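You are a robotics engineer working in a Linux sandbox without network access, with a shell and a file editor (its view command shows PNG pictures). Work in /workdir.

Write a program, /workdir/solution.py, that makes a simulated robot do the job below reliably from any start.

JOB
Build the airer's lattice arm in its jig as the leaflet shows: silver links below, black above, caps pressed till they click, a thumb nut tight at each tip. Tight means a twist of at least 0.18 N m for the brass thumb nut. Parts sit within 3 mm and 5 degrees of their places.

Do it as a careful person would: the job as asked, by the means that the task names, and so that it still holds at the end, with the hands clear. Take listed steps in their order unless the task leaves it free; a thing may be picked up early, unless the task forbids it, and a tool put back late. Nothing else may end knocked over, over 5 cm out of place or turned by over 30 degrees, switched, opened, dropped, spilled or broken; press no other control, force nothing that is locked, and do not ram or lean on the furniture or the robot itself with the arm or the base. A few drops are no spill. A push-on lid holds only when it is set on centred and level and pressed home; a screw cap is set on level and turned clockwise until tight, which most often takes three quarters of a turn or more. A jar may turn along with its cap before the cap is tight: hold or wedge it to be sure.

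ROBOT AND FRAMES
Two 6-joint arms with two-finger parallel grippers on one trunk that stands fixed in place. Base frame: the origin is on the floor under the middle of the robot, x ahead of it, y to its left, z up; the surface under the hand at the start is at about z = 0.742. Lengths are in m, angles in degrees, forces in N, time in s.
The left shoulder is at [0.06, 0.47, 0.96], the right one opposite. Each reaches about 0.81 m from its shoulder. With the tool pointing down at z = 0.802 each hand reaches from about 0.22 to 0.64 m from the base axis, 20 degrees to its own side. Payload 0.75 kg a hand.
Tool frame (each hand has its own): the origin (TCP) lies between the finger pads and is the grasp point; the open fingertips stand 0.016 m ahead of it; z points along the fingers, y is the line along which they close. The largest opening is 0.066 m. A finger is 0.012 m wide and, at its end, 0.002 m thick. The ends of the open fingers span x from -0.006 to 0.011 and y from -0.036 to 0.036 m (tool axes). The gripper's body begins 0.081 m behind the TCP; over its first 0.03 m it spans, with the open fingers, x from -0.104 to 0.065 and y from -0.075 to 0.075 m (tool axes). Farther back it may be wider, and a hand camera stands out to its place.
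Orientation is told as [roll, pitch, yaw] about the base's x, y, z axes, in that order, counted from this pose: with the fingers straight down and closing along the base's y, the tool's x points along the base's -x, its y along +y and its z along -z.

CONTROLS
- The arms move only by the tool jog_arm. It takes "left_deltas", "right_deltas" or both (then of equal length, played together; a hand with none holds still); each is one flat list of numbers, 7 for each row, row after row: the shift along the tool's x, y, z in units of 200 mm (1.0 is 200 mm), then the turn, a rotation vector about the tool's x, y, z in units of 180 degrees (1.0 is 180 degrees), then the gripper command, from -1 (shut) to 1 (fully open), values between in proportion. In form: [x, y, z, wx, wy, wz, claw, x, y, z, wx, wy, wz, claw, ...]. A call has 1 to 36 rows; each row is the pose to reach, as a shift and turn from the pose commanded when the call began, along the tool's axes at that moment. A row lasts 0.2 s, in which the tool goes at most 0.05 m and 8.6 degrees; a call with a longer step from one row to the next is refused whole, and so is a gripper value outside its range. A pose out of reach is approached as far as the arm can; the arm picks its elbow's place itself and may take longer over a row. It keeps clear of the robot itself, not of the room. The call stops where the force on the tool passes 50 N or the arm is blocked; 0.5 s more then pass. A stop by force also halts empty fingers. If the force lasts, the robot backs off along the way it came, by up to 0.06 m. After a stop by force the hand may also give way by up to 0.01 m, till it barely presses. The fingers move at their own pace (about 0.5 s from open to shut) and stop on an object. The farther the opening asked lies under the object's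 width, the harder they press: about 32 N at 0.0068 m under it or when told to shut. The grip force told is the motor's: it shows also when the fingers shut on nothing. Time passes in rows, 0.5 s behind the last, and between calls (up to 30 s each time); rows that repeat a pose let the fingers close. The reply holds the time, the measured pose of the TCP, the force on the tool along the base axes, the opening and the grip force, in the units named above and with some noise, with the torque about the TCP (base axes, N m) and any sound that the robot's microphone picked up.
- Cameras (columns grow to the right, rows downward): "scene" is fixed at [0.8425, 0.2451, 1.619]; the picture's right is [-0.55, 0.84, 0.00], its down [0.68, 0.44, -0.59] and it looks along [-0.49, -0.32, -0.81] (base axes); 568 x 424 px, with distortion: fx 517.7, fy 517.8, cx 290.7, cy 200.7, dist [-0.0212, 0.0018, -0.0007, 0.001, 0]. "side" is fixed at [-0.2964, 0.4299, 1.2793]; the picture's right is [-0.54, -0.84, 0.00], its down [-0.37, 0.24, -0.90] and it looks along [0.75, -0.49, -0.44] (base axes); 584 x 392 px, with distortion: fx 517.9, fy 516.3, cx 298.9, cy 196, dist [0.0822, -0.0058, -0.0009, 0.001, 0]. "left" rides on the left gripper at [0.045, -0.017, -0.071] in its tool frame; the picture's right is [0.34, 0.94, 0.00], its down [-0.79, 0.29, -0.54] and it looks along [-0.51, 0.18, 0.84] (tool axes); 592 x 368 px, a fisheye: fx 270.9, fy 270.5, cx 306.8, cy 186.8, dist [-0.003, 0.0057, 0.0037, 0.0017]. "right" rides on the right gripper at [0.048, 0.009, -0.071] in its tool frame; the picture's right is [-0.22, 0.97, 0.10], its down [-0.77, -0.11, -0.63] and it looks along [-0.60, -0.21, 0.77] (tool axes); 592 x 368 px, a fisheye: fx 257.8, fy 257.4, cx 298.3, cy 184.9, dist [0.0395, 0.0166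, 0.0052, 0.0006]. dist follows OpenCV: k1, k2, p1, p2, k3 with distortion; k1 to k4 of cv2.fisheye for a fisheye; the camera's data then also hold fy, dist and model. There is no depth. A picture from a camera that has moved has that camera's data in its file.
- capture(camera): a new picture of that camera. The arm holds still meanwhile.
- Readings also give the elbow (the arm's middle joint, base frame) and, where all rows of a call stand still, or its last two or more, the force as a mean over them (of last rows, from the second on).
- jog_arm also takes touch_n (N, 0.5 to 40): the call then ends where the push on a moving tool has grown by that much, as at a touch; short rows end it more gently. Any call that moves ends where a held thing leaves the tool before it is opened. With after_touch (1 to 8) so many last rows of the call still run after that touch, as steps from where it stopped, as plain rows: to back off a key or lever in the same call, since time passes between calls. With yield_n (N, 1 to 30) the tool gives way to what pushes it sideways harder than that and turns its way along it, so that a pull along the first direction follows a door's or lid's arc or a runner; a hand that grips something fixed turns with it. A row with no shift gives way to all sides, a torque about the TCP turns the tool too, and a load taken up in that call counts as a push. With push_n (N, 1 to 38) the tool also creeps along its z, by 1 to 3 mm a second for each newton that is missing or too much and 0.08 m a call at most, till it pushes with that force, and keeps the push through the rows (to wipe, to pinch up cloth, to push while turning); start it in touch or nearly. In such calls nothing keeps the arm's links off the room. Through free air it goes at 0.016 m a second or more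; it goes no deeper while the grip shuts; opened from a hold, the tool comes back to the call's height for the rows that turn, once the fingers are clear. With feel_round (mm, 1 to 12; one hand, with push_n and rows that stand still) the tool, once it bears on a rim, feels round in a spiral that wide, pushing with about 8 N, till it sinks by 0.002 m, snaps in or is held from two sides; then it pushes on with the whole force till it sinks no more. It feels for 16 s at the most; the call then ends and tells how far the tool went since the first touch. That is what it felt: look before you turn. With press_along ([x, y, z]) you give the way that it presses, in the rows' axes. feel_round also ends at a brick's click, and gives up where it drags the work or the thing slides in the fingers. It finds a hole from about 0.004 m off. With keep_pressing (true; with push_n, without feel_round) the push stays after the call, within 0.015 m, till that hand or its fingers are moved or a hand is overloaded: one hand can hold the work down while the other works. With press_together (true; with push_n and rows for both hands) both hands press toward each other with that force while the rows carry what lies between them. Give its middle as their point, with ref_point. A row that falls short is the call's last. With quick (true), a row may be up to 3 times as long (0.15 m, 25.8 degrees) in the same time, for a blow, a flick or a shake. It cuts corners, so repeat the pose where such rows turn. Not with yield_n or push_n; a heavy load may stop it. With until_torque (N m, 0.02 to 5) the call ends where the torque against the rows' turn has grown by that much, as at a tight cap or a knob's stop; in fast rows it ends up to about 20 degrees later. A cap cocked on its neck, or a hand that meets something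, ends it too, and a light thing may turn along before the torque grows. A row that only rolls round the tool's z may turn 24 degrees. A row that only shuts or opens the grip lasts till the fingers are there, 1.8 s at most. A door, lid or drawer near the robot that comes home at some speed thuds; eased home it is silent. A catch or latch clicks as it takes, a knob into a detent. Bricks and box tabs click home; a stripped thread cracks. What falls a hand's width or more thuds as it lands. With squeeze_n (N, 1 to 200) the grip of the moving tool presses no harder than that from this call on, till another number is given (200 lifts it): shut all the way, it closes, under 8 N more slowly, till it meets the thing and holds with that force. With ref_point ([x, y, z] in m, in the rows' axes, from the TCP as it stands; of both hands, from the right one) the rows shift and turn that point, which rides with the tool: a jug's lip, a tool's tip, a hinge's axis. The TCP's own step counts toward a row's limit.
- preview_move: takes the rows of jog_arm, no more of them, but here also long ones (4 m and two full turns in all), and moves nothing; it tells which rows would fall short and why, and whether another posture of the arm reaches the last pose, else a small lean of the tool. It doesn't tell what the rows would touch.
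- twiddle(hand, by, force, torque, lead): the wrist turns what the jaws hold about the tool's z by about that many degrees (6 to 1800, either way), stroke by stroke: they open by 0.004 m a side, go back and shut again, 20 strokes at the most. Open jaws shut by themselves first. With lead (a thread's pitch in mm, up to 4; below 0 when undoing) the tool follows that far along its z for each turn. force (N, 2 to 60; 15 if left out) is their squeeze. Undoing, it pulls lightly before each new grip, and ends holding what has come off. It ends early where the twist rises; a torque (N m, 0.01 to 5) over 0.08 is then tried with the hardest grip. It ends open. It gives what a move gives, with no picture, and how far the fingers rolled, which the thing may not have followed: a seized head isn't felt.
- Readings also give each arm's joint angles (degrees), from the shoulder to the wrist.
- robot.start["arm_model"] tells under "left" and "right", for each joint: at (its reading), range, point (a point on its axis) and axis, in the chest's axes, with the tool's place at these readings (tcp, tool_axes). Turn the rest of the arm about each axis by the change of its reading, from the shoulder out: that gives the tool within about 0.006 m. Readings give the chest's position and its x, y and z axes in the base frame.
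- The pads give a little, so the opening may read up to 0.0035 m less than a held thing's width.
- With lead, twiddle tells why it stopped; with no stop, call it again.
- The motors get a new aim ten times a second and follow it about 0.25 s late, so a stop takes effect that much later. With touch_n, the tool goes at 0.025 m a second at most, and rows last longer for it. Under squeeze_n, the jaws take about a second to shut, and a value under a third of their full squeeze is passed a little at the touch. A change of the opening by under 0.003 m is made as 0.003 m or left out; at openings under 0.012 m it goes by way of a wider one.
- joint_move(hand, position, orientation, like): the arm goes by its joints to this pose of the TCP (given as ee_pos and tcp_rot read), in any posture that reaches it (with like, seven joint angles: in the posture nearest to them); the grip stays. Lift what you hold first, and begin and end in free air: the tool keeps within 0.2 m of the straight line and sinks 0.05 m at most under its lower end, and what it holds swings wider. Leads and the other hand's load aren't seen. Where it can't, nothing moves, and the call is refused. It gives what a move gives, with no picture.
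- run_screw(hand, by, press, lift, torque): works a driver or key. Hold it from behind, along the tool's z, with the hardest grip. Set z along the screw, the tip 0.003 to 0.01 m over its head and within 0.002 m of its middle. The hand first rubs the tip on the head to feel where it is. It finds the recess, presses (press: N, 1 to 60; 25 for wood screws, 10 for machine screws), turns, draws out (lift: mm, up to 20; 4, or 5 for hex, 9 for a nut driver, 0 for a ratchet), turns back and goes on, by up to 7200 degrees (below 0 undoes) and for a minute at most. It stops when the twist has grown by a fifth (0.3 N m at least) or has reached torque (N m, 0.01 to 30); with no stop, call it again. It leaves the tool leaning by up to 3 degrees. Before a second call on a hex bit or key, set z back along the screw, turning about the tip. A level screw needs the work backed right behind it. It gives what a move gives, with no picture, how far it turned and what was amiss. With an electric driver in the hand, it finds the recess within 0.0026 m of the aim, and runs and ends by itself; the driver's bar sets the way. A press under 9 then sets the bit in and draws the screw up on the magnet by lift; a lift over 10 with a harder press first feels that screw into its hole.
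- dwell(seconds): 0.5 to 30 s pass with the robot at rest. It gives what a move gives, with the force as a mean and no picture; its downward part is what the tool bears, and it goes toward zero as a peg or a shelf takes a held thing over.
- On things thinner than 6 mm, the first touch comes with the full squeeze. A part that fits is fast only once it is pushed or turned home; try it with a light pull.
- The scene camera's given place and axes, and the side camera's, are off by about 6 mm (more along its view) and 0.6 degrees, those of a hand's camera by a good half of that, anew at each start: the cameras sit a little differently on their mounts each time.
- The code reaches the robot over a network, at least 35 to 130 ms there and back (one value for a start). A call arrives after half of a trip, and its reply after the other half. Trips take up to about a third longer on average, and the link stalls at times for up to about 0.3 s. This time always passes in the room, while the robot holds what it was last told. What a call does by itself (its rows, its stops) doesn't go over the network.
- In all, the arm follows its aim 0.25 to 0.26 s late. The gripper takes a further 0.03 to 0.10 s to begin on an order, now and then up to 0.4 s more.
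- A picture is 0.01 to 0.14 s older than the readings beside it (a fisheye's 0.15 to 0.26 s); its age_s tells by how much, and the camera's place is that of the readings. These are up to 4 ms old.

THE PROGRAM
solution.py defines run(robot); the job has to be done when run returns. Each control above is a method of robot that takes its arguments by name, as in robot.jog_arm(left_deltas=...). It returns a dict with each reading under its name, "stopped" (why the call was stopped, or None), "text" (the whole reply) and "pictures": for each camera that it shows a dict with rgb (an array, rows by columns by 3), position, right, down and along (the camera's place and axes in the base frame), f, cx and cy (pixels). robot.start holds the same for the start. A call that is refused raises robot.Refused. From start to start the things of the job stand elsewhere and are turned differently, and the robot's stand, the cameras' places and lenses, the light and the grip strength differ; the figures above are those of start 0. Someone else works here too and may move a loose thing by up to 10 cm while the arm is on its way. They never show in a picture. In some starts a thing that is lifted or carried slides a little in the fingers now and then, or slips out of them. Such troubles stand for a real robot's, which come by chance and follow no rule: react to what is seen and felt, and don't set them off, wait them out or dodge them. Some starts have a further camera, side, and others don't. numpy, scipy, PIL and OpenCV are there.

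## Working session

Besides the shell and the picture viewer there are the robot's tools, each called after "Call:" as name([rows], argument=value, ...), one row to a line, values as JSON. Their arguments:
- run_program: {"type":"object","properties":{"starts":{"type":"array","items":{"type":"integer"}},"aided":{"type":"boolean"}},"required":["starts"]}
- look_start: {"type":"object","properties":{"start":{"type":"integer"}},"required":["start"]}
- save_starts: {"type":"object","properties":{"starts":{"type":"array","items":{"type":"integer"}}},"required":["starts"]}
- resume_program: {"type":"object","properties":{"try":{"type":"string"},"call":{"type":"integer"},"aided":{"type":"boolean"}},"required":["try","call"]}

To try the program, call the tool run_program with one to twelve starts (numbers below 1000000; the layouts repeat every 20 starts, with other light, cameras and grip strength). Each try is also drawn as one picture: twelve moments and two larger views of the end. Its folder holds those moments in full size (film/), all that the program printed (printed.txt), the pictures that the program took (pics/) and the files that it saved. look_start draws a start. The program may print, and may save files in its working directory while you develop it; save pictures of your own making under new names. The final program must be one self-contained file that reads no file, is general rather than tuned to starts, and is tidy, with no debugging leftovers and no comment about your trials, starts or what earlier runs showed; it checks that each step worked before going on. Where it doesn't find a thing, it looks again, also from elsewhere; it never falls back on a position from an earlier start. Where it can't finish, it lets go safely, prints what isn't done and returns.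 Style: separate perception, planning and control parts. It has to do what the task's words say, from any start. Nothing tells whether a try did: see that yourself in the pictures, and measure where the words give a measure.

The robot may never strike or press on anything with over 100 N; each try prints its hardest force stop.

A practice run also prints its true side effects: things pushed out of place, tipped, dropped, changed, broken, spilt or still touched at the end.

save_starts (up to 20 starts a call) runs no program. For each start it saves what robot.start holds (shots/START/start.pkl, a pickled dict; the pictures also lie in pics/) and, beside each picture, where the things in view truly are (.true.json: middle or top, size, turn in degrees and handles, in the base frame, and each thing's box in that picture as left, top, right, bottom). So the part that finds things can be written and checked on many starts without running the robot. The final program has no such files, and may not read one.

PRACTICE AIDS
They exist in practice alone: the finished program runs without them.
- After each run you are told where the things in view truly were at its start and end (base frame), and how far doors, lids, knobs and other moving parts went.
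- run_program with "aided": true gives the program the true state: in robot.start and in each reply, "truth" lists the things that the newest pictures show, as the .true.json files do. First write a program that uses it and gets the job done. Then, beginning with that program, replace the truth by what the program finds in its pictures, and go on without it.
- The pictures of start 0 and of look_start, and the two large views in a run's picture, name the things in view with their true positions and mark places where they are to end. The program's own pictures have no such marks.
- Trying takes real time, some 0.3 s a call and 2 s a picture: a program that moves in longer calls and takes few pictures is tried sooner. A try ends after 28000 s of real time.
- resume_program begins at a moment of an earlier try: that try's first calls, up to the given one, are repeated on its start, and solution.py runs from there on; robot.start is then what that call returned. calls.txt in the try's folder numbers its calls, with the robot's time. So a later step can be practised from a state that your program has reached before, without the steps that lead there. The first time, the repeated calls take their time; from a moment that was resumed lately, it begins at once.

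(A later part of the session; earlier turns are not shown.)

```bash
cd /workdir; cat src/30_plan.py
```

```text
# =============================================================================
# Planning
# =============================================================================

CRUISE = 52 * MM

# The leaflet's steps: each thing and the crossings that it is to sit on.
Step = namedtuple("Step", "shape crossings")
LEAFLET = [*map(Step, [LONG_SILVER, LONG_SILVER, SHORT_SILVER, SHORT_SILVER], SILVER_SEATS),
           *map(Step, [LONG_BLACK, LONG_BLACK, SHORT_BLACK, SHORT_BLACK], BLACK_SEATS),
           *(Step(CAP, (pivot,)) for pivot in sorted(PIVOTS, key=lambda pivot: (-pivot[1], -pivot[0]))),
           *(Step(NUT, (tip,)) for tip in TIPS)]


def pointing(position, heading, lean):
    """The tool with its fingers down, their tips leaning toward the heading and its camera behind."""
    return Pose(position, rot_z(heading) @ rot_y(np.pi - lean))


def mirrored(side, x, y, z, heading, lean):
    """A pose that is given for the left hand, with angles in degrees, for either hand."""
    sign = 1 if side == "left" else -1
    return pointing((x, sign * y, z), sign * heading * DEG, lean * DEG)


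def pinch(point, heading, lean, depth):
    """The tool with the point between its pads and its fingertips' lowest corner depth below that."""
    behind = (depth - (Fingers.FRONT - Fingers.PAD[0]) * abs(np.sin(lean))) / np.cos(lean)
    return pointing(point, heading, lean) @ Pose((-Fingers.PAD[0], 0, behind - Fingers.END))


def above(tool, way=UP):
    """The tool drawn up till its fingertips clear all that is on the bench."""
    return tool.shifted(way * max(0, CRUISE - tool(Fingers.END * UP)[2]) / way[2])


def off_ground(tool, opening, board):
    """The tool raised as far as its fingertips would be in the ground."""
    tips = tool(Fingers.outline(opening))
    return tool.raised(max(0, np.max(board.level(tips) - tips[:, 2])))


def seat(step, bench):
    """The thing as it is to sit in the arm, on the joints of the links that are there already."""
    shape, scale, places = step.shape, bench.board.jig.scale, []
    for crossing in step.crossings:
        below = [joint for link in bench.fitted.values() for joint in link.joints
                 if norm((joint - node(crossing) * scale)[:2]) < 5 * MM]
        places.append(np.mean(below or [node(crossing) * scale], 0)[:2])
    height = JIG.seat
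    if not isinstance(shape, SilverLink):
        height += SilverLink.washer_top + (0 if shape.is_link else BlackLink.height)
    yaw = np.arctan2(*(places[-1] - places[0])[::-1])
    return Thing(shape, Pose(np.r_[np.mean(places, 0), height * scale], rot_z(yaw)), scale)


class Obstacles:
    """All that stands on the bench, for telling how much room there is."""

    def __init__(self, board, things):
        self.board = board
        solids = board.rails + [solid for thing in [board.jig, *things] for solid in thing.solids()]
        self.a, self.b, self.radius, self.high = (np.array([getattr(solid, name) for solid in solids])
                                                  for name in ("a", "b", "radius", "high"))

    def room(self, points):
        """The least distance of the points from any solid."""
        beside = segment_distance(points[:, None, :2], self.a, self.b) - self.radius
        return np.maximum(beside, points[:, None, 2] - self.high).min()

    def entry(self, goal):
        """How far above a goal a thing has to be lined up with it."""
        under = goal.distance((self.a + self.b) / 2) < 0
        return np.max(self.high[under] - goal.bottom, initial=4 * MM)


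# A hand takes a thing and sets it down.  The grip is the tool's pose in the
# thing's frame; start and goal are the thing before and after.
Move = namedtuple("Move", "cost side grip thing start goal")
NO_MOVE = Move(np.inf, None, None, None, None, None)


def cheapest(moves):
    return sorted((move for move in moves if move.cost < np.inf), key=lambda move: move.cost)


class Planner:
    """Chooses things, hands and grips."""

    LEANS = np.arange(0, 36, 5) * DEG
    SWINGS = np.arange(-30, 41, 10) * DEG
    FAIR_COST = 9
    PLATFORM_EDGE = np.array([0.175, np.inf, 0.835])

    def __init__(self, calibration):
        self.calibration = calibration
        self.setbacks = []

    @staticmethod
    def opening(thing):
        return thing.width + 10 * MM

    def strain(self, side, tool):
        """How awkward a pose is for an arm; infinite if it can't work there.

        Nearness to the robot's own platform counts, and so do setbacks that the hand has had in much the same pose.
        """
        joints = self.calibration.joints(side, tool.raised(0.03))
        _, _, elbow, twist, pitch, roll = abs(joints) / DEG
        if elbow < 36 or twist > 100 or not 15 < pitch < 105 or roll > 165:
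            return np.inf
        hand = self.calibration.arms[side].pose(joints).raised(-0.03)(Fingers.ENVELOPE)
        room = (hand - self.PLATFORM_EDGE).max(1).min()
        if room < 2 * MM:
            return np.inf
        setbacks = sum(other == side and norm((pose.p - tool.p)[:2]) < 0.025 and np.sum(pose.R * tool.R) > 2.93
                       for other, pose in self.setbacks)
        return 1.5 * setbacks ** 3 + np.sum(np.square(
            [max(0, 65 - elbow) / 15, roll / 130, twist / 60, max(0, 14 * MM - room) / (3 * MM)]))

    def lookout(self, point, side):
        """The hand and pose for a look at all that is near a point."""
        poses = [(hand, pointing(np.r_[point[:2], 0.15], heading, -10 * DEG) @ Pose((0.02, 0, 0)))
                 for hand in SIDES for heading in np.arange(-120, 121, 30) * DEG]
        poses += [(hand, mirrored(hand, -0.08, abs(point[1]), 0.16, 0, 0)) for hand in SIDES]
        return min(poses, key=lambda pose: min(99, self.strain(*pose)) + (pose[0] != side)
                   + 40 * norm((pose[1].p - point)[:2]))

    def viewpoint(self, thing, side, taken):
        """The hand and pose for a close look at a thing: first from above, then from other sides."""
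        point, distance = thing.middle, 0.085 if thing.shape.is_link else 0.06
        options = []
        for hand, heading, lean in itertools.product(SIDES, np.arange(0, 360, 20) * DEG, self.LEANS[::2]):
            tool = pointing(point, heading, lean) @ Pose((-0.008, 0, -distance))
            tool = above(tool, -tool.R[:, 2])
            ray = unit(point - tool(self.calibration.mounts[hand].p))
            gain = min((min(0.8, norm(ray - unit(point - view.camera.p))) for view in taken), default=-norm(ray + UP))
            end_on = abs(ray @ thing.pose.R[:, 0]) * thing.shape.is_link
            options.append((self.strain(hand, tool) + (hand != side) - 8 * gain + 5 * end_on, hand, tool))
        cost, hand, tool = min(options, key=lambda option: option[0])
        return (hand, tool) if cost < np.inf else None

    def grips(self, side, thing):
        """The ways to take a thing, as a cost and the tool's pose in the thing's frame."""
        shape, scale = thing.shape, thing.scale
        middle = shape.height * scale / 2
        if shape is NUT:
            return [(0, pinch(middle * UP, 0, 0, middle - 3.5 * MM))]
        if shape is CAP:
            return [((lean / (15 * DEG)) ** 2 + rise / MM, pinch(middle * UP, 0, lean, middle - 2.5 * MM - rise))
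                    for lean, rise in grid([*self.LEANS, -10 * DEG, -20 * DEG], [0, 3 * MM])]
        grips, end = [], shape.joints[-1, 0] * scale
        for inset, heading, lean in grid(np.arange(15, 61, 5) * MM, [0, np.pi][:1 + shape.has_stud], self.LEANS):
            point = ((inset * scale - end) * np.cos(heading), 0, middle)
            grip = pinch(point, heading, lean, middle + 3 * MM + 3 * MM * np.sin(lean))
            near_end = grip.inverse()([(-(end + 11 * MM) * np.cos(heading), 0, middle)])
            cost = (lean / (20 * DEG)) ** 2 + ((inset - 37 * MM) / (15 * MM)) ** 2
            grips.append((cost + 4 * (not self.calibration.in_sight(side, near_end)), grip))
        return grips

    def crowding(self, tool, thing, obstacles):
        """A cost for the want of room for a hand at a thing.  At a link, the ground may lift the hand a little."""
        fingers, body = tool(Fingers.outline(self.opening(thing))), tool(Fingers.BODY) - 10 * MM * UP
        points = np.r_[fingers, body]
        room = min(obstacles.room(points), 3 * obstacles.board.room(points + 6.5 * MM * UP * thing.shape.is_link))
        return (max(0, 4 * MM - room) / (1.5 * MM)) ** 2

    def stance(self, side, grip, options, obstacles):
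        """The best of several poses of a thing for a hand to hold it in, and its cost."""
        best = np.inf, None
        strains = [self.strain(side, option.pose @ grip) for option in options]
        for index in np.argsort(strains):
            if strains[index] >= best[0]:
                break
            cost = strains[index] + self.crowding(options[index].pose @ grip, options[index], obstacles)
            if cost < best[0]:
                best = cost, options[index]
        return best

    def holds(self, thing, obstacles):
        """All the ways in which a hand can hold a thing where it is, the best first."""
        moves, alikes = [], thing.alikes()
        for side in SIDES:
            for cost, grip in self.grips(side, thing):
                more, start = self.stance(side, grip, alikes, obstacles)
                moves.append(Move(cost + more, side, grip, thing, start, start))
        return cheapest(moves)

    def transfer(self, holds, goals, obstacles):
        """The best move with one of the holds to one of the goals."""
        best = NO_MOVE
        for hold in holds:
            if hold.cost < best.cost:
                more, goal = self.stance(hold.side, hold.grip, goals, obstacles)
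                if hold.cost + more < best.cost:
                    best = hold._replace(cost=hold.cost + more, goal=goal)
        return best

    def free_spots(self, thing, obstacles, count):
        """Level places with room for the thing where both arms reach well, the best first."""
        board, base = obstacles.board, self.calibration.base()
        yaws = np.arange(0, 360, 15) * DEG if thing.shape.is_link else [0]
        spots = grid(np.arange(board.near, 0.03, 0.008), np.arange(-0.2, 0.2, 0.012), yaws)
        rim = thing.shape.body.rim(GREY, 6 * MM).points * thing.scale
        rims = np.array([Pose((x, y, board.top), rot_z(yaw))(rim) for x, y, yaw in spots])
        from_jig = board.beyond_jig(rims)
        from_step = np.minimum(-board.beyond(rims).max(1) / 2, np.maximum(from_jig.min(1), -from_jig.max(1)))
        level = from_step > (3 if thing.shape.is_link else 12) * MM
        spots, rims = spots[level], rims[level]
        room = np.array([obstacles.room(points) for points in rims])
        reach = np.max([norm(spots[:, :2] - base(arm.shoulder)[:2]) for arm in self.calibration.arms.values()], 0)
        crowding = (np.maximum(0, 14 * MM - room) / (4 * MM)) ** 2
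        rank = crowding + np.maximum(0, reach - 0.56) / 0.03 + np.random.default_rng(0).random(len(spots))
        for index in [index for index in np.argsort(rank) if room[index] > 3 * MM][:count]:
            x, y, yaw = spots[index]
            height = board.level(spots[index]) - thing.shape.foot * thing.scale
            yield crowding[index], thing.at(Pose((x, y, height), rot_z(yaw)))

    def relay(self, holds, goal, obstacles):
        """The best move to a free spot from which a hand can take the thing on to the goal."""
        onward, best = self.holds(goal, obstacles)[:40], NO_MOVE
        for cost, spot in self.free_spots(goal, obstacles, 80):
            cost += self.transfer(onward, spot.alikes(), obstacles).cost
            if cost < best.cost:
                first = self.transfer(holds[:40], spot.alikes(), obstacles)
                if cost + first.cost < best.cost:
                    best = first._replace(cost=cost + first.cost)
        return best

    def swings(self, thing, obstacles):
        """Holds across a toppled cap or nut, each with a swing of the hand that turns it toward upright.

        A thing that stands on its head can only be brought onto its side in one go.
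        """
        on_head = thing.pose.tilt > 135 * DEG
        headings = np.arctan2(*thing.pose.R[1::-1, 2]) + np.arange(0, 360, 30 if on_head else 180) * DEG
        for side, heading, lean in itertools.product(SIDES, headings, self.SWINGS):
            tool = pointing(thing.middle, heading, lean) @ Pose(-Fingers.PAD)
            grip = thing.pose.inverse() @ tool
            cost = self.stance(side, grip, [thing], obstacles)[0] + (lean / (40 * DEG)) ** 2
            for last in self.SWINGS:
                turned = thing.turned(pointing(UP, 0, last).R @ tool.R.T)
                left = turned.pose.tilt - on_head * np.pi / 2
                yield Move(cost + (left / (10 * DEG)) ** 2 + (last / (40 * DEG)) ** 2, side, grip, thing, thing, turned)

    def righting(self, thing, obstacles):
        """The best move that sets a toppled cap or nut down nearer to upright."""
        best = NO_MOVE
        swings = cheapest(self.swings(thing, obstacles))[:16]
        for (cost, spot), swing in itertools.product(self.free_spots(thing, obstacles, 24), swings):
            if cost + swing.cost < best.cost:
                shift = np.r_[(spot.middle - swing.goal.middle)[:2], spot.bottom - swing.goal.bottom]
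                goal = swing.goal.at(swing.goal.pose.shifted(shift))
                may_roll = goal.pose.tilt > 45 * DEG
                goals = [goal.turned(rot_z(heading * DEG)) for heading in range(0, 360, 180 if may_roll else 20)]
                move = self.transfer([swing._replace(cost=cost + swing.cost)], goals, obstacles)
                best = min(best, move, key=lambda move: move.cost)
        return best

    def next_move(self, goal, bench):
        """The best move toward having a loose thing at the goal.

        Toppled caps and nuts are righted first, and caps are used from left to right.
        """
        things = sorted((thing for thing in bench.loose if thing.shape is goal.shape), key=lambda t: -t.middle[1])
        choices = []
        for rank, thing in enumerate([thing for thing in things if thing.sits_in(goal)] or things):
            obstacles = Obstacles(bench.board, bench.others(thing))
            if thing.shape.is_link or thing.pose.tilt < 20 * DEG:
                extra = 1.5 * rank * (not goal.shape.is_link) + 20 * bench.is_buried(thing)
                choices.append(([hold._replace(cost=hold.cost + extra) for hold in self.holds(thing, obstacles)],
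                                obstacles))
            elif (move := self.righting(thing, obstacles)).cost < np.inf:
                return move
        moves = cheapest(self.transfer(holds, goal.alikes(), obstacles) for holds, obstacles in choices)
        if not moves or moves[0].cost > self.FAIR_COST:
            relays = [self.relay(holds, goal, obstacles) for holds, obstacles in choices[:2]]
            moves = cheapest(moves + [relay._replace(cost=relay.cost + 5) for relay in relays])
        if not moves:
            raise Failed(f"no {goal.shape.name} was found within reach")
        return moves[0]
```

```bash
cd /workdir && cat src/24_things.py
```

```text
# =============================================================================
# Perception: the board and the things on it
# =============================================================================

class Board:
    """The wooden board under the jig, with the rails of its two racks."""

    USUAL = np.array([-0.165, 0.113, 0.4])
    THICKNESS = 11.2 * MM
    RAIL_HEIGHT = 13.7 * MM
    pose = Pose()

    def __init__(self, views, jig):
        self.jig, self.top = jig, JIG.ground * jig.scale
        self.table, self.rack = self.top - self.THICKNESS, self.top + self.RAIL_HEIGHT
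        chosen = [(view, view.shows(self._edges(self.USUAL).points)) for view in views]
        fit = Fit(lambda x: [(view.picture, self._edges(self.USUAL + x)[shown].placed(view.into))
                             for view, shown in chosen if shown.any()], [8 * MM] * 3, (14, 6, 2))
        self.near, self.far, self.half = self.USUAL + fit.x
        self.rails = [Prism((0.85 * self.near, y), (0.36 * self.far, y), 3 * MM, self.top, self.rack)
                      for y in self.half * np.array([-0.816, -0.713, 0.713, 0.816])]

    def _edges(self, sizes):
        near, far, half = sizes
        corners = np.c_[[far, near, near, far, far], [half, half, -half, -half, half], [self.top] * 5]
        return Edges.join([Edges.line(a, b, np.cross(unit(b - a), UP), -BLUE, 40)
                           for a, b in zip(corners, corners[1:])])

    def beyond(self, points):
        """How far points lie outside the board's edge."""
        x, y = points[..., 0], points[..., 1]
        return np.max([self.near - x, x - self.far, abs(y) - self.half], 0)

    def beyond_jig(self, points):
        return np.max(abs(points[..., :2]) - JIG.half[:2] * self.jig.scale, -1)

    def hides(self, points, eye, margin):
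        share = (self.top - points[:, 2:]) / (eye[2] - points[:, 2:])
        return (points[:, 2] < self.top - 2 * MM) & (self.beyond(points + share * (eye - points)) < margin + MM)

    def level(self, points):
        """The height of the jig's plate, the board or the table under the points."""
        return np.select([self.beyond_jig(points) < 0, self.beyond(points) < 0], [0.0, self.top], self.table)

    def room(self, points):
        """How clear the points are of plate, board and table; less room is needed over them than beside them."""
        over = points[:, 2] + MM - np.c_[[0, self.top, self.table]]
        return np.maximum(over, [self.beyond_jig(points) - MM, self.beyond(points) - MM, over[2]]).min()

    def wood(self, view):
        """How the bare board looks in a view."""
        points = grid(np.arange(self.near, self.far, 0.008), np.arange(-self.half, self.half, 0.008), [self.top])
        points = points[(self.beyond_jig(points) > 0) & view.shows(points)]
        return np.median(view.looks(points), 0) if len(points) > 20 else qualities(np.array([135, 108, 73]))

    def likeness(self, shape, view):
        """A picture of how much the view's colours are the shape's; hidden and glaring parts are undecided."""
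        like = shape.likeness(qualities(view.picture.rgb), self.wood(view))
        like = np.maximum(like, UNDECIDED * (view.picture.rgb.min(2) > 200))
        return np.float32(np.where(view.picture.usable, like, UNDECIDED))


UNDECIDED = 0.4


class Sighting:
    """A thing's pose fitted to views, starting from a guess and its doubt along the given axes."""

    def __init__(self, guess, views, screens, doubt, reaches=((8, 4), (3, 2)), axes=None):
        frame = Pose(guess.middle, axes)

        def pose(x):
            return frame @ Pose().nudged(x) @ frame.inverse() @ guess.pose

        self.thing, self.step, self.count, self.share = guess, np.zeros(6), 0, 0
        for stage in reaches:
            seen = [(view, edges) for view in views if len(edges := view.edges_of(self.thing, screens))]
            if not seen:
                return
            fit = Fit(lambda x: [(view.picture, edges.placed(view.into @ pose(x), guess.scale))
                                 for view, edges in seen], doubt, stage, self.step)
            self.thing, self.step = Thing(guess.shape, pose(fit.x), guess.scale, [view for view, _ in seen]), fit.x
        self.count, self.share = fit.count, fit.share

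    @property
    def score(self):
        return self.count * self.share ** 2


def lengthwise(thing, views, screens):
    """The thing; a link is shifted along itself if its ends and joints then agree much better with the views."""
    def shifted(shift):
        return thing.at(thing.pose @ Pose((shift, 0, 0)))

    if not thing.shape.is_link:
        return thing
    sightings = {shift: Sighting(shifted(shift * MM), views, screens, spread(1.5, 0.5, 0.05, 1), ((6, 3), (2,)))
                 for shift in range(-21, 22, 3)}
    best = max(sightings.values(), key=lambda sighting: sighting.score)
    return shifted(thing.pose.inverse()(best.thing.pose.p)[0] * (best.score > 1.4 * sightings[0].score))


def glimpses(shape, view, board, level):
    """Scores and rough poses at which a view shows the shape's colour and size, the best first."""
    cell, scale = 2 * MM, board.jig.scale
    xs, ys = np.arange(-0.26, 0.14, cell), np.arange(-0.48, 0.48, cell)
    points = grid(xs, ys, [level + shape.height * scale / 2]).reshape(len(xs), len(ys), 3)
    like = sample(board.likeness(shape, view), view.pixels(points)) - UNDECIDED
    in_range = (unit(view.camera.p - points)[..., 2] > 0.55) & (board.beyond(points) < 0.06)
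    reach = int((shape.joints[-1, 0] + shape.radius) * scale / cell) + 5
    offsets = grid(*[np.arange(-reach, reach + 1) * cell] * 2).reshape(2 * reach + 1, -1, 2)
    yaws = np.arange(0, 180 if shape.is_link else 1, 3) * DEG
    scores = []
    for yaw in yaws:
        beyond = Thing(shape, Pose(R=rot_z(yaw)), scale).distance(offsets)
        inside, around = (np.float32(mask / mask.sum()) for mask in (beyond < -MM, abs(beyond - 5 * MM) < 3 * MM))
        scores.append(cv2.filter2D(like * in_range, -1, inside) - cv2.filter2D(np.maximum(like, 0), -1, around) * 0.8)
    off_board = 0.2 * shape.is_link * ramp(board.beyond(points), 0, 0.04)
    scores, turns = np.max(scores, 0) - off_board, yaws[np.argmax(scores, 0)]
    while scores.max() > 0.25:
        best = np.unravel_index(scores.argmax(), scores.shape)
        thing = Thing(shape, Pose(np.r_[points[best][:2], level], rot_z(turns[best])), scale, [view])
        yield scores.max(), thing
        scores[thing.distance(points) < 6 * MM] = 0


def along_sight(thing, level):
    """The thing on another level, where it looks the same in its first view."""
    ray = thing.middle - thing.views[0].camera.p
    return thing.at(thing.pose.shifted(ray * (level - thing.pose.p[2]) / ray[2]))


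def on_its_colour(guess, views, board):
    """The thing moved, mainly along the first view's sight, to where all views show its colour."""
    maps = [cv2.GaussianBlur(board.likeness(guess.shape, view), (0, 0), 2) for view in views]
    covariance = np.diag(spread(3, 3, 7 if guess.shape.is_link else 0.1, 3) ** 2)
    ray = unit(guess.middle - views[0].camera.p)
    covariance[:3, :3] += np.outer(ray, ray) * (15 * MM) ** 2
    step = seek(lambda points, _: sum(sample(like, view.pixels(points)).sum(-1) for like, view in zip(maps, views)),
                guess.core(), guess.middle, covariance)
    moved = guess.at(guess.pose.shifted(step[:3])).turned(rot(step[3:]))
    unrolled = rot_z(moved.pose.yaw) @ rot_y(-np.arcsin(moved.pose.R[2, 0]) * guess.shape.is_link)
    return moved.turned(unrolled @ moved.pose.R.T)


def stud_evidence(link, view):
    """How much brassier the top of the stud is than that of the pin."""
    tops = link.point([np.r_[pin.a, pin.high - depth * MM] for pin in link.shape.pins for depth in (1, 3, 5)])
    pin, stud = (view.looks(tops) @ BRASS).reshape(2, 3).mean(1)
    return (stud - pin) * view.shows(tops).all()


def bore_evidence(cap, view):
    """Positive if the end that faces the camera is the cap's foot and has a bore, or its top and has none."""
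    facing = unit(view.camera.p - cap.middle) @ cap.pose.R[:, 2]
    centre = cap.shape.height * UP * (facing > 0)
    inner, ring = (cap.point(Edges.arc(centre, radius * MM, LIGHT, 12).points) for radius in (1, 4.8))
    darkness = np.median(view.looks(ring) @ LIGHT) - np.min(view.looks(inner) @ LIGHT)
    return -facing * np.clip(darkness - 0.3, -0.3, 0.3) * (abs(facing) > 0.25 and view.shows(inner).all())


def right_way_round(thing):
    """The thing turned end over end if its views tell so."""
    if thing.shape.has_stud and sum(stud_evidence(thing, view) for view in thing.views) < 0:
        return thing.turned(rot(np.pi * thing.pose.R[:, 2]))
    if (thing.shape is CAP and sum(bore_evidence(thing, view) for view in thing.views) < 0
            or thing.shape is NUT and thing.pose.tilt > 90 * DEG):
        return thing.turned(rot(np.pi * thing.pose.R[:, 1]))
    return thing


def pinched(thing, tool):
    """The thing in the tool's frame once the fingers have centred it and lined it up."""
    pose = tool.inverse() @ thing.pose
    point = pose.inverse()(Fingers.PAD) * [thing.shape.is_link, 0, 0] + thing.shape.height * thing.scale / 2 * UP
    across = unit(pose.R @ (pose.R[1] * [not thing.shape.is_link, 1, 0]))
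    lined_up = rot(np.cross(across, (0, 1, 0))) @ pose.R
    return thing.at(Pose(pose(point) * [1, 0, 1], lined_up) @ Pose(-point))


def in_hand(held, view, just_taken):
    """The held thing in the tool's frame as a view shows it.

    Shutting fingers may push it along the ground, and later it may slide any way between the pads.
    """
    tool = view.tool
    guess = held.at(tool @ held.pose)
    doubt = spread(0.3, 0.05, 0.05, 0.3) + just_taken * np.array([2 * MM, 0, 0, 0, 0, 0])
    kept = Sighting(guess, [view], (), doubt, ((8, 4), (3, 2)) if just_taken else ((2.5, 2),), rot_z(tool.yaw))
    slide = np.r_[np.array([3, 0.2, 3]) * MM, np.array([0.1, 6, 0.2]) * DEG]
    slid = Sighting(lengthwise(guess, [view], ()), [view], (), slide, ((12, 6), (4, 2)), axes=tool.R)
    dbg('track', kept.count, round(kept.share, 2), kept.step[:3] * 1e3, '| slid', slid.count, round(slid.share, 2), slid.step[:3] * 1e3, slid.step[3:] / DEG, 'SLID' * bool(slid.score > 1.6 * kept.score))
    best = slid if slid.score > 1.6 * kept.score else kept
    return held.at(tool.inverse() @ best.thing.pose)


class Bench:
    """What is known of the kit: which things lie loose, and which sit in the arm."""

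    KIT = {LONG_SILVER: 2, SHORT_SILVER: 2, LONG_BLACK: 2, SHORT_BLACK: 2, CAP: 8, NUT: 2}

    def __init__(self, board):
        self.board, self.loose, self.fitted = board, [], {}

    @property
    def things(self):
        return [*self.loose, *self.fitted.values()]

    def others(self, thing):
        return [other for other in self.things if other is not thing]

    def screens(self, thing=None):
        """All that may hide a thing from a camera."""
        return [self.board, *self.others(thing)]

    def missing(self, shape):
        return self.KIT[shape] - sum(thing.shape is shape for thing in self.things)

    def is_buried(self, thing):
        cores = np.concatenate([other.core() for other in self.things])
        return np.any((thing.distance(cores) < 0) & (thing.local(cores)[:, 2] > thing.shape.height))

    def forget(self, thing):
        self.loose = [other for other in self.loose if other is not thing]
        self.fitted = {step: other for step, other in self.fitted.items() if other is not thing}

    def masked(self, view, shape, thing=None):
        """The view without the other known things, but for the links that a cap or nut may stand on."""
        return view.without([other for other in self.others(thing) if shape.is_link or not other.shape.is_link])

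    def leads(self, shape, view):
        """Where a view shows the shape's colour apart from the known things."""
        return glimpses(shape, self.masked(view, shape), self.board,
                        self.board.rack if shape.is_link else self.board.top)

    def colour_share(self, thing, view):
        """How much of the thing's colour a view shows in its place."""
        like = self.board.likeness(thing.shape, self.masked(view, thing.shape, thing))
        return sample(like, view.pixels(thing.core())).mean()

    def note_level_things(self, shape, views):
        """Notes the things that the first view shows lying level on the rack, the board or the table."""
        for _, lead in itertools.islice(self.leads(shape, views[0]), self.missing(shape) + 2):
            if not self.missing(shape):
                return
            guesses = [lead] if shape.is_link else [
                guess for guess in (lead, along_sight(lead, self.board.table))
                if abs(self.board.level(guess.middle + grid([-3 * MM, 3 * MM], [0], [0])) - guess.bottom).min() < MM]
            sightings = [Sighting(guess, views, self.screens(), spread(4, 1 if shape.is_link else 0.4, 0.1, 4))
                         for guess in guesses]
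            best = max(sightings, key=lambda sighting: sighting.score, default=None)
            dbg('lead', shape.name, ps(lead.pose), round(_, 2), [(s.count, round(s.share, 2), len(s.thing.views), ps(s.thing.pose)) for s in sightings])
            if best and best.share > 0.78 and best.count > 15 and self.colour_share(best.thing, views[0]) > 0.6:
                self.loose.append(right_way_round(best.thing))

    def identify(self, guess, views):
        """Notes the thing near the guess, however it lies, if close views show it."""
        shape, screens = guess.shape, self.screens()
        rough = on_its_colour(guess, [self.masked(view, shape) for view in views], self.board)
        if shape.is_link:
            def sight(start):
                return Sighting(start, views, screens, spread(2, 3, 3, 2) * [1, 1, 1, 3, 1, 1], axes=start.pose.R)

            sightings = [sight(lengthwise(sight(start).thing, views, screens)) for start in (guess, rough)]
        else:
            turns = grid([0], [0]), grid(np.arange(0, 360, 40), [50]), grid(np.arange(0, 180, 30), [90])
            sightings = [Sighting(rough.turned(rot_z(azimuth) @ rot_y(tilt)), views, screens, spread(2, 2, 12, 12),
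                                  ((5, 3), (3,), (2,))) for azimuth, tilt in np.concatenate(turns) * DEG]
        best = max(sightings, key=lambda sighting: sighting.score)
        level = self._levelled(best.thing, views)
        dbg('identify', shape.name, [(s.count, round(s.share, 2), ps(s.thing.pose)) for s in (sightings[0], best, level)])
        upright_cap = shape is CAP and np.sin(best.thing.pose.tilt) < 0.5
        if upright_cap or level.score > (0.85 if shape.is_link else 0.7) * best.score:
            best = level
        colour = np.mean([self.colour_share(best.thing, view) for view in views])
        dbg('  colour', round(colour, 2), ps(right_way_round(best.thing).pose))
        if best.share > 0.5 and best.count > 30 and colour > 0.45:
            self.loose.append(right_way_round(best.thing))

    def _levelled(self, thing, views):
        """A sighting of the thing as lying level, and on the ground if that is near."""
        level = thing.turned(rot_z(thing.pose.yaw) @ thing.pose.R.T)
        drop = level.bottom - self.board.level(level.middle)
        grounded = abs(drop) < 3 * MM
        return Sighting(level.at(level.pose.raised(-drop * grounded)), views, self.screens(),
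                        spread(1, 0.4 if grounded else 2, 0.1, 1), ((3, 2),))

    def confirm(self, thing, view):
        """Whether a new view shows the thing as it was; its pose is then made to agree with that view."""
        screens = self.screens(thing)
        guess = lengthwise(thing, [view], screens)
        in_all = Sighting(guess, thing.views + [view], screens, spread(1, 0.3, 0.2, 1), ((4, 2), (2,))).thing
        in_last = Sighting(in_all, [view], screens, spread(1.5, 0.05, 0.05, 1), ((6, 3), (2,)))
        dbg('confirm', thing.shape.name, in_last.count, round(in_last.share, 2), (in_all.pose.p - thing.pose.p) * 1e3, in_last.step[:3] * 1e3, in_last.step[3:] / DEG, round(self.colour_share(thing, view), 2))
        if in_last.share < 0.45 or self.colour_share(thing, view) < 0.35:
            self.forget(thing)
            return False
        found = in_all.at(in_last.thing.pose)
        thing.pose, thing.views = right_way_round(found).pose, found.views
        return thing.pose is found.pose

    def seated(self, goal, views):
        """The link in its seat as the views show it, or None if they don't."""
        free = Sighting(goal, views, self.screens(), spread(1.5, 1.5, 1, 1.5))
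        level = Sighting(goal, views, self.screens(), spread(1.5, 0.1, 0.05, 1.5))
        dbg('SEATED', *[(s.count, round(s.share, 2), s.step[:3] * 1e3, s.step[3:] / DEG) for s in (free, level)])
        if free.share > 0.55 and free.thing.sits_in(goal) and right_way_round(level.thing) is level.thing:
            return level.thing
        return None

    def review(self, view):
        """Forgets the loose things and the links that a view should show and doesn't."""
        for thing in self.loose + [link for link in self.fitted.values() if link.shape.is_link]:
            in_view = unit(view.camera.p - thing.middle)[2] > 0.55 and view.shows(thing.core()).any()
            if in_view and self.colour_share(thing, view) < 0.2:
                dbg('GONE', thing.shape.name, ps(thing.pose), thing in self.fitted.values())
                self.forget(thing)
```

```bash
cd /workdir && cat src/12_shapes.py
```

```text
class Prism:
    """An upright solid: all within radius of the segment a-b, from low to high."""

    def __init__(self, a, b, radius, low, high):
        self.a, self.b = np.array(a[:2], float), np.array(b[:2], float)
        self.radius, self.low, self.high = radius, low, high

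    def hides(self, points, eye, margin):
        """Whether the solid, grown by margin, lies between the points and the eye."""
        rise = np.maximum(eye[2] - points[:, 2], 1e-6)
        enter = np.maximum((self.low - margin - points[:, 2]) / rise, 0)
        leave = (self.high + margin - points[:, 2]) / rise
        shares = np.linspace(enter, leave, 7)[..., None]
        path = points[:, :2] + shares * (eye[:2] - points[:, :2])
        return (leave > enter) & (segment_distance(path, self.a, self.b).min(0) < self.radius + margin)

    def rim(self, contrast, spacing=2 * MM):
        """The outline of the top face."""
        a, b = np.r_[self.a, self.high], np.r_[self.b, self.high]
        count = int(np.pi * self.radius / spacing) + 2
        if norm(b - a) == 0:
            return Edges.arc(a, self.radius, contrast, 2 * count)
        side = np.cross(UP, unit(b - a))
        first = np.arctan2(side[1], side[0])
        return Edges.join(
            [Edges.arc(a, self.radius, contrast, count, first, np.pi),
             Edges.arc(b, self.radius, contrast, count, first + np.pi, np.pi)]
            + [Edges.line(a + self.radius * out, b + self.radius * out, out, contrast,
                          int(norm(b - a) / spacing / 1.5)) for out in (side, -side)])

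    def silhouette(self, eye, contrast, spacing=2 * MM):
        """The outline as it is seen from the eye."""
        rim = self.rim(contrast, spacing)
        facing = np.sum(rim.outward * (eye - rim.points), -1) > 0
        top = rim[facing != (eye[2] > self.high)]
        foot = rim[facing != (eye[2] < self.low)].placed(Pose((0, 0, self.low - self.high)))
        return Edges.join([top, foot] + self.flanks(eye, contrast, spacing))

    def flanks(self, eye, contrast, spacing=2 * MM):
        """The two upright lines that bound a cylinder as it is seen from the eye."""
        toward = eye[:2] - self.a
        if norm(self.b - self.a) > 0 or norm(toward) < 2 * self.radius:
            return []
        slant = norm(toward) / norm(eye - np.r_[self.a, self.high])
        lines = []
        for sign in (1, -1):
            angle = np.arctan2(toward[1], toward[0]) + sign * np.arccos(self.radius / norm(toward))
            out = rot_z(angle)[:, 0]
            foot = np.r_[self.a, 0] + self.radius * out
            lines.append(Edges.line(foot + self.low * UP, foot + self.high * UP, out, contrast,
                                    int((self.high - self.low) * slant / spacing) + 1))
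        return lines


def cylinder(centre, radius, low, high):
    return Prism(centre, centre, radius, low, high)


# The kit's sizes are given at scale 1; its true scale is measured with the jig.
PITCH = 75 * MM
SPLAY = 40 * DEG

# Crossings of the lattice as (across, along), link by link in the leaflet's
# order.  A short link's second crossing is a tip of the arm.
SILVER_SEATS = [((-1, 0), (0, -1), (1, -2)), ((-1, 2), (0, 1), (1, 0)), ((-1, -2), (0, -3)), ((1, 2), (0, 3))]
BLACK_SEATS = [((-1, 0), (0, 1), (1, 2)), ((-1, -2), (0, -1), (1, 0)), ((-1, 2), (0, 3)), ((1, -2), (0, -3))]
TIPS = [(0, 3), (0, -3)]
PIVOTS = [crossing for seat in SILVER_SEATS for crossing in seat if crossing not in TIPS]


def node(crossing):
    """Where a crossing lies in the jig's frame."""
    return PITCH * np.array([crossing[0] * np.sin(SPLAY), crossing[1] * np.cos(SPLAY), 0])


def spans(seats):
    return [(node(a), node(b)) for seat in seats for a, b in zip(seat, seat[1:])]


class JigShape:
    """The blue plate.  Its frame has x away from the robot and y along the arm."""

    name = "jig"
    half = np.array([68.9, 195.15, 0]) * MM
    foot = -4.05 * MM
    ground = -6.3 * MM
    seat = 13.7 * MM
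    socket_top = 12.9 * MM
    stripe_top = 1.26 * MM

    def __init__(self):
        sockets = [node(crossing) for crossing in PIVOTS + TIPS]
        self.posts = [cylinder((a + b) / 2, 3.6 * MM, 0, 16.8 * MM) for a, b in spans(BLACK_SEATS)]
        self.solids = [cylinder(centre, 9.35 * MM, 0, self.socket_top) for centre in sockets] + self.posts
        self.stripes = [Prism(a, b, 4.11 * MM, 0, self.stripe_top) for a, b in spans(SILVER_SEATS)]
        self.marks = [Edges.arc(centre + self.socket_top * UP, 6.1 * MM, -LIGHT, 16) for centre in sockets]
        for a, b in spans(SILVER_SEATS):
            inset, side = 11 * MM * unit(b - a), np.cross(UP, unit(b - a))
            for out in (side, -side):
                shift = 4.11 * MM * out + self.stripe_top * UP
                self.marks.append(Edges.line(a + inset + shift, b - inset + shift, out, -BLUE, 12))

    def edges(self, eye):
        corners = self.half * [(1, 1, 0), (-1, 1, 0), (-1, -1, 0), (1, -1, 0), (1, 1, 0)]
        lines = []
        for a, b in zip(corners, corners[1:]):
            out = unit(a + b)
            drop = self.foot * UP * (out @ (eye - a) > 0)
            lines.append(Edges.line(a + drop, b + drop, out, BLUE, int(norm(b - a) / (4 * MM))))
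        return Edges.join(lines + self.marks)


class LinkShape:
    """A flat link along x, with its underside at z = 0."""

    is_link = True

    def __init__(self, name, joints):
        self.name = name
        self.joints = PITCH * np.outer(np.arange(joints) - (joints - 1) / 2, [1, 0, 0])
        self.body = Prism(self.joints[0], self.joints[-1], self.radius, 0, self.height)
        self.solids = [self.body]
        self.symmetries = [0, np.pi]


class SilverLink(LinkShape):
    """A link with pins above and their heads below; a short one has its brass stud at +x."""

    radius = 8.0 * MM
    height = 3.0 * MM
    washer_top = 4.0 * MM
    pin_top = 18.6 * MM
    stud_top = 21.2 * MM
    foot = -5.2 * MM
    slack = 2.3 * MM

    def __init__(self, name, joints):
        super().__init__(name, joints)
        self.has_stud = joints == 2
        tops = [self.pin_top, self.stud_top] if self.has_stud else [self.pin_top] * joints
        self.pins = [cylinder(joint, 3.1 * MM, self.washer_top, top) for joint, top in zip(self.joints, tops)]
        self.solids += self.pins
        if self.has_stud:
            self.symmetries = [0]

    def edges(self, eye):
        washers = Edges.join([Edges.arc(joint + self.washer_top * UP, 6 * MM, -LIGHT, 24) for joint in self.joints])
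        far_rims = washers[np.sum(washers.outward * unit(eye - washers.points), -1) < 0.1]
        return Edges.join([self.body.rim(GREY + 0.6 * LIGHT, 1.5 * MM), far_rims])

    @staticmethod
    def likeness(looks, wood):
        return ramp(looks @ GREY, -0.27, -0.12) * ramp((looks - wood) @ LIGHT, -0.45, -0.2)


class BlackLink(LinkShape):
    radius = 7.9 * MM
    height = 4.0 * MM
    hole = 3.6 * MM
    foot = 0.0
    slack = 4 * MM
    has_stud = False

    def edges(self, eye):
        contrast = 0.7 * (GREY - LIGHT)
        holes = Edges.join([Edges.arc(joint + self.height * UP, self.hole, -contrast, 16) for joint in self.joints])
        sight = unit(eye - holes.points)
        near_rims = holes[(np.sum(holes.outward * sight, -1) > -0.05) & (sight[:, 2] > 0.68)]
        return Edges.join([self.body.silhouette(eye, contrast, 1.5 * MM), near_rims])

    @staticmethod
    def likeness(looks, wood):
        return ramp(looks @ GREY, -0.3, -0.15) * ramp((looks - wood) @ LIGHT, 0, -0.3)


class RoundShape:
    """A cap or nut, standing on z = 0 as it is fitted."""

    foot = 0.0
    is_link = has_stud = False
    joints = np.zeros((1, 3))
    symmetries = np.arange(0, 360, 15) * DEG

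    def __init__(self):
        self.body = cylinder((0, 0), self.radius, 0, self.height)
        self.solids = [self.body]


class CapShape(RoundShape):
    name = "cap"
    radius = 7.3 * MM
    height = 12.4 * MM
    slack = 5 * MM

    def edges(self, eye):
        return self.body.silhouette(eye, RED, 1.2 * MM)

    @staticmethod
    def likeness(looks, wood):
        return ramp((looks - wood) @ RED, 0.35, 0.75)


class NutShape(RoundShape):
    name = "thumb nut"
    radius = 12.35 * MM
    height = 11.9 * MM
    hole = 2.9 * MM
    slack = 10 * MM
    lead = 1 * MM

    def edges(self, eye):
        """Only the face counts, since the side mirrors whatever is near."""
        face = self.height * UP * (eye[2] > self.height / 2)
        rim = Edges.arc(face, self.radius, BRASS + 0.3 * LIGHT, 54)
        far_rim = rim[np.sum(rim.outward * unit(eye - rim.points), -1) < 0.1]
        return Edges.join([far_rim, Edges.arc(face, self.hole, -LIGHT, 24)])

    @staticmethod
    def likeness(looks, wood):
        return ramp((looks - wood) @ BRASS, 0.12, 0.35)


JIG, CAP, NUT = JigShape(), CapShape(), NutShape()
LONG_SILVER, SHORT_SILVER = SilverLink("long silver link", 3), SilverLink("short silver link", 2)
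LONG_BLACK, SHORT_BLACK = BlackLink("long black link", 3), BlackLink("short black link", 2)


class Fingers:
    """The fingers in the tool's frame, from points (x, distance behind the pad, z) in mm."""

    END = 15.6 * MM
    FRONT = 8.35 * MM
    PAD = np.array([3.5, 0, 11.4]) * MM
    BODY = grid(np.linspace(-104, 65, 8), np.linspace(-75, 75, 7), [-81]) * MM
    BLADE = [(8.4, 0, 15.6), (8.4, 2.2, 15.6), (-1.4, 0, 15.6), (-1.4, 2.2, 15.6), (16, 3.5, -22),
             (16, 18, -22), (-31, 8, -68), (-31, 35, -68), (10, 8, -68), (10, 35, -68)]
    KNUCKLE = [(16, 4, -22), (16, 22, -22), (21, 5, -32), (21, 24, -32), (20, 6, -44),
               (20, 30, -44), (12, 8, -68), (12, 40, -68), (0, 8, -68), (0, 40, -68)]

    ENVELOPE = np.concatenate([np.linspace(a, b, 6) * [1, sign, 1] * MM for sign in (1, -1) for a, b in (
        ((8, 32, 16), (25, 60, -45)), ((25, 60, -45), (25, 75, -95)), ((50, 15, -74), (62, 10, -82)),
        ((-2, 32, 16), (-25, 62, -45)), ((-25, 62, -45), (-25, 75, -95)), ((-97, 18, -90), (-108, 18, -123)))])

    @staticmethod
    def points(points, sign, opening):
        return (np.array(points) * MM + [0, opening / 2, 0]) * [1, sign, 1]

    @classmethod
    def edges(cls, opening):
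        lines = []
        for sign in (1, -1):
            for a, b, out, count in (((8.35, 2.2, 15.6), (14.7, 15.3, -15.5), (1, sign, 0), 20),
                                     ((7.3, 0, 15.6), (-0.4, 0, 15.6), (0, -sign, 1), 12),
                                     ((-1.4, 0, 15.6), (-17.5, 4.4, -29.5), (0, -sign, 0), 25)):
                lines.append(Edges.line(*cls.points([a, b], sign, opening), out, -LIGHT, count))
        return Edges.join(lines)

    @classmethod
    def outline(cls, opening):
        """Points along the corners of both blades, from the tips up."""
        tips, roots = np.array(cls.BLADE[:4]), [(16, 3.5, -22), (16, 18, -22), (-15, 3.5, -22), (-15, 18, -22)]
        points = np.concatenate([tips + share * (roots - tips) for share in (0, 0.1, 0.2, 0.4, 0.7, 1)])
        points = np.r_[points, (tips[:2] + tips[2:]) / 2]
        return np.concatenate([cls.points(points, sign, opening) for sign in (1, -1)])

    @classmethod
    def hulls(cls, opening):
        for sign, corners in itertools.product((1, -1), (cls.BLADE, cls.KNUCKLE)):
            pairs = itertools.combinations(cls.points(corners, sign, opening), 2)
            yield np.concatenate([np.linspace(a, b, 6) for a, b in pairs])


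class Thing:
    """A shape at a pose, at the kit's scale, and the views that showed it there."""

    def __init__(self, shape, pose, scale, views=()):
        self.shape, self.pose, self.scale, self.views = shape, pose, scale, list(views)

    def at(self, pose):
        return Thing(self.shape, pose, self.scale, self.views)

    def turned(self, turn):
        """The thing turned about its middle, by a turn that is given in the outer frame."""
        return self.at(Pose(self.middle, turn) @ self.pose.shifted(-self.middle))

    def alikes(self):
        """The thing in all poses that make no difference to it."""
        return [self.at(self.pose @ Pose(R=rot_z(turn))) for turn in self.shape.symmetries]

    def point(self, local):
        return self.pose(np.asarray(local) * self.scale)

    def local(self, points):
        return self.pose.inverse()(points) / self.scale

    @property
    def middle(self):
        return self.point(self.shape.height / 2 * UP)

    @property
    def joints(self):
        return self.point(self.shape.joints)

    @property
    def width(self):
        return 2 * self.shape.radius * self.scale

    @property
    def bottom(self):
        """The height of the thing's lowest point."""
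        ends = self.point([joint + z * UP for joint in self.shape.joints for z in (self.shape.foot, self.shape.height)])
        return ends[:, 2].min() - self.width / 2 * np.sin(self.pose.tilt)

    def core(self):
        """Points that are spread through the thing, a little inside its outline."""
        rim = self.shape.body.rim(GREY, (7 if self.shape.is_link else 4) * MM)
        return self.point(rim.points - 0.3 * self.shape.radius * rim.outward - self.shape.height / 2 * UP)

    def distance(self, points):
        """How far the points are from the thing's outline, seen from above."""
        a, b = self.point(self.shape.joints[[0, -1]] + self.shape.height / 2 * UP)[:, :2]
        return segment_distance(points[..., :2], a, b) - self.shape.radius * self.scale

    def sits_in(self, place):
        """Whether the thing is down in a place, but for its shape's slack."""
        return self.pose.tilt < 15 * DEG and any(
            norm(apart[:, :2]).max() < 3 * MM and abs(apart[:, 2]).max() < self.shape.slack
            for apart in (alike.joints - place.joints for alike in self.alikes()))

    def solids(self):
        """Upright solids that enclose the thing."""
        solids = []
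        for solid in self.shape.solids:
            ends = self.point([np.r_[end, z] for end in (solid.a, solid.b) for z in (solid.low, solid.high)])
            radius = solid.radius * self.scale
            solids.append(Prism(ends[0], ends[-1], radius, ends[:, 2].min(),
                                ends[:, 2].max() + radius * np.sin(self.pose.tilt)))
        return solids

    def hides(self, points, eye, margin):
        points, eye = self.local(points), self.local(eye)
        return np.any([solid.hides(points, eye, margin) for solid in self.shape.solids], 0)


class ArmModel:
    """An arm's nominal kinematics: waist, shoulder, elbow, forearm roll, wrist pitch and roll."""

    def __init__(self, side, start):
        model = start["arm_model"][side]
        shoulder, elbow, wrist = np.array(model["point"])[[1, 3, 5]]
        self.side = side
        self.signs = np.array([-1, 1, 1, -1, 1, -1]) if side == "left" else np.ones(6)
        self.shoulder = start["chest position"] + shoulder
        self.upper, self.fore, self.hand = norm(np.diff([shoulder, elbow, wrist, model["tcp"]], axis=0))
        self.bend = np.arccos((elbow - shoulder)[2] / self.upper) - model["at"][1] * DEG

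    def frames(self, q):
        """The tool's pose, and a point on each joint's axis and that axis."""
        waist = rot_z(q[0])
        elbow = self.shoulder + self.upper * (waist @ rot_y(q[1] + self.bend))[:, 2]
        fore = waist @ rot_y(q[1] + q[2]) @ rot_z(q[3])
        wrist = elbow + self.fore * fore[:, 2]
        tool = fore @ rot_y(q[4]) @ rot_z(q[5])
        points = [self.shoulder, self.shoulder, elbow, wrist, wrist, wrist]
        axes = [UP, waist[:, 1], waist[:, 1], fore[:, 2], fore[:, 1], tool[:, 2]]
        return Pose(wrist + self.hand * tool[:, 2], tool), points, axes

    def pose(self, q):
        return self.frames(q)[0]

    def rates(self, q, focus=(0, 0, 0)):
        """Shift of a point of the tool, and the tool's turn, for a turn of each joint."""
        tool, points, axes = self.frames(q)
        return np.r_[np.cross(axes, tool(focus) - np.array(points)).T, np.array(axes).T]

    def joints(self, tool):
        """The joint angles for a pose; one that is out of reach gives a straight arm."""
        wrist = tool((0, 0, -self.hand)) - self.shoulder
        cosine = (wrist @ wrist - self.upper ** 2 - self.fore ** 2) / (2 * self.upper * self.fore)
        elbow = np.arccos(np.clip(cosine, -1, 1))
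        waist = np.arctan2(wrist[1], wrist[0])
        shoulder = np.arctan2(norm(wrist[:2]), wrist[2]) - np.arctan2(
            self.fore * np.sin(elbow), self.upper + self.fore * np.cos(elbow))
        rest = (rot_z(waist) @ rot_y(shoulder + elbow)).T @ tool.R
        return np.array([waist, shoulder - self.bend, elbow + self.bend, np.arctan2(rest[1, 2], rest[0, 2]),
                         np.arccos(np.clip(rest[2, 2], -1, 1)), np.arctan2(rest[2, 1], -rest[2, 0])])

    def read_pose(self, reply):
        turn = Rotation.from_euler("xyz", reply[self.side + "_tcp_rot"], degrees=True).as_matrix()
        return Pose(reply[self.side + "_ee_pos"], turn @ rot_y(np.pi))

    def read_joints(self, reply):
        """The told joint angles, made finer with the told pose."""
        q = np.delete(reply[self.side + "_joint angles"], 2) * DEG * self.signs
        weight = np.repeat([7.0, 1.0], 3)
        rates = weight[:, None] * self.rates(q)
        miss = weight * self.pose(q).step_to(self.read_pose(reply))
        return q + np.linalg.solve(rates.T @ rates + np.eye(6), rates.T @ miss)
```

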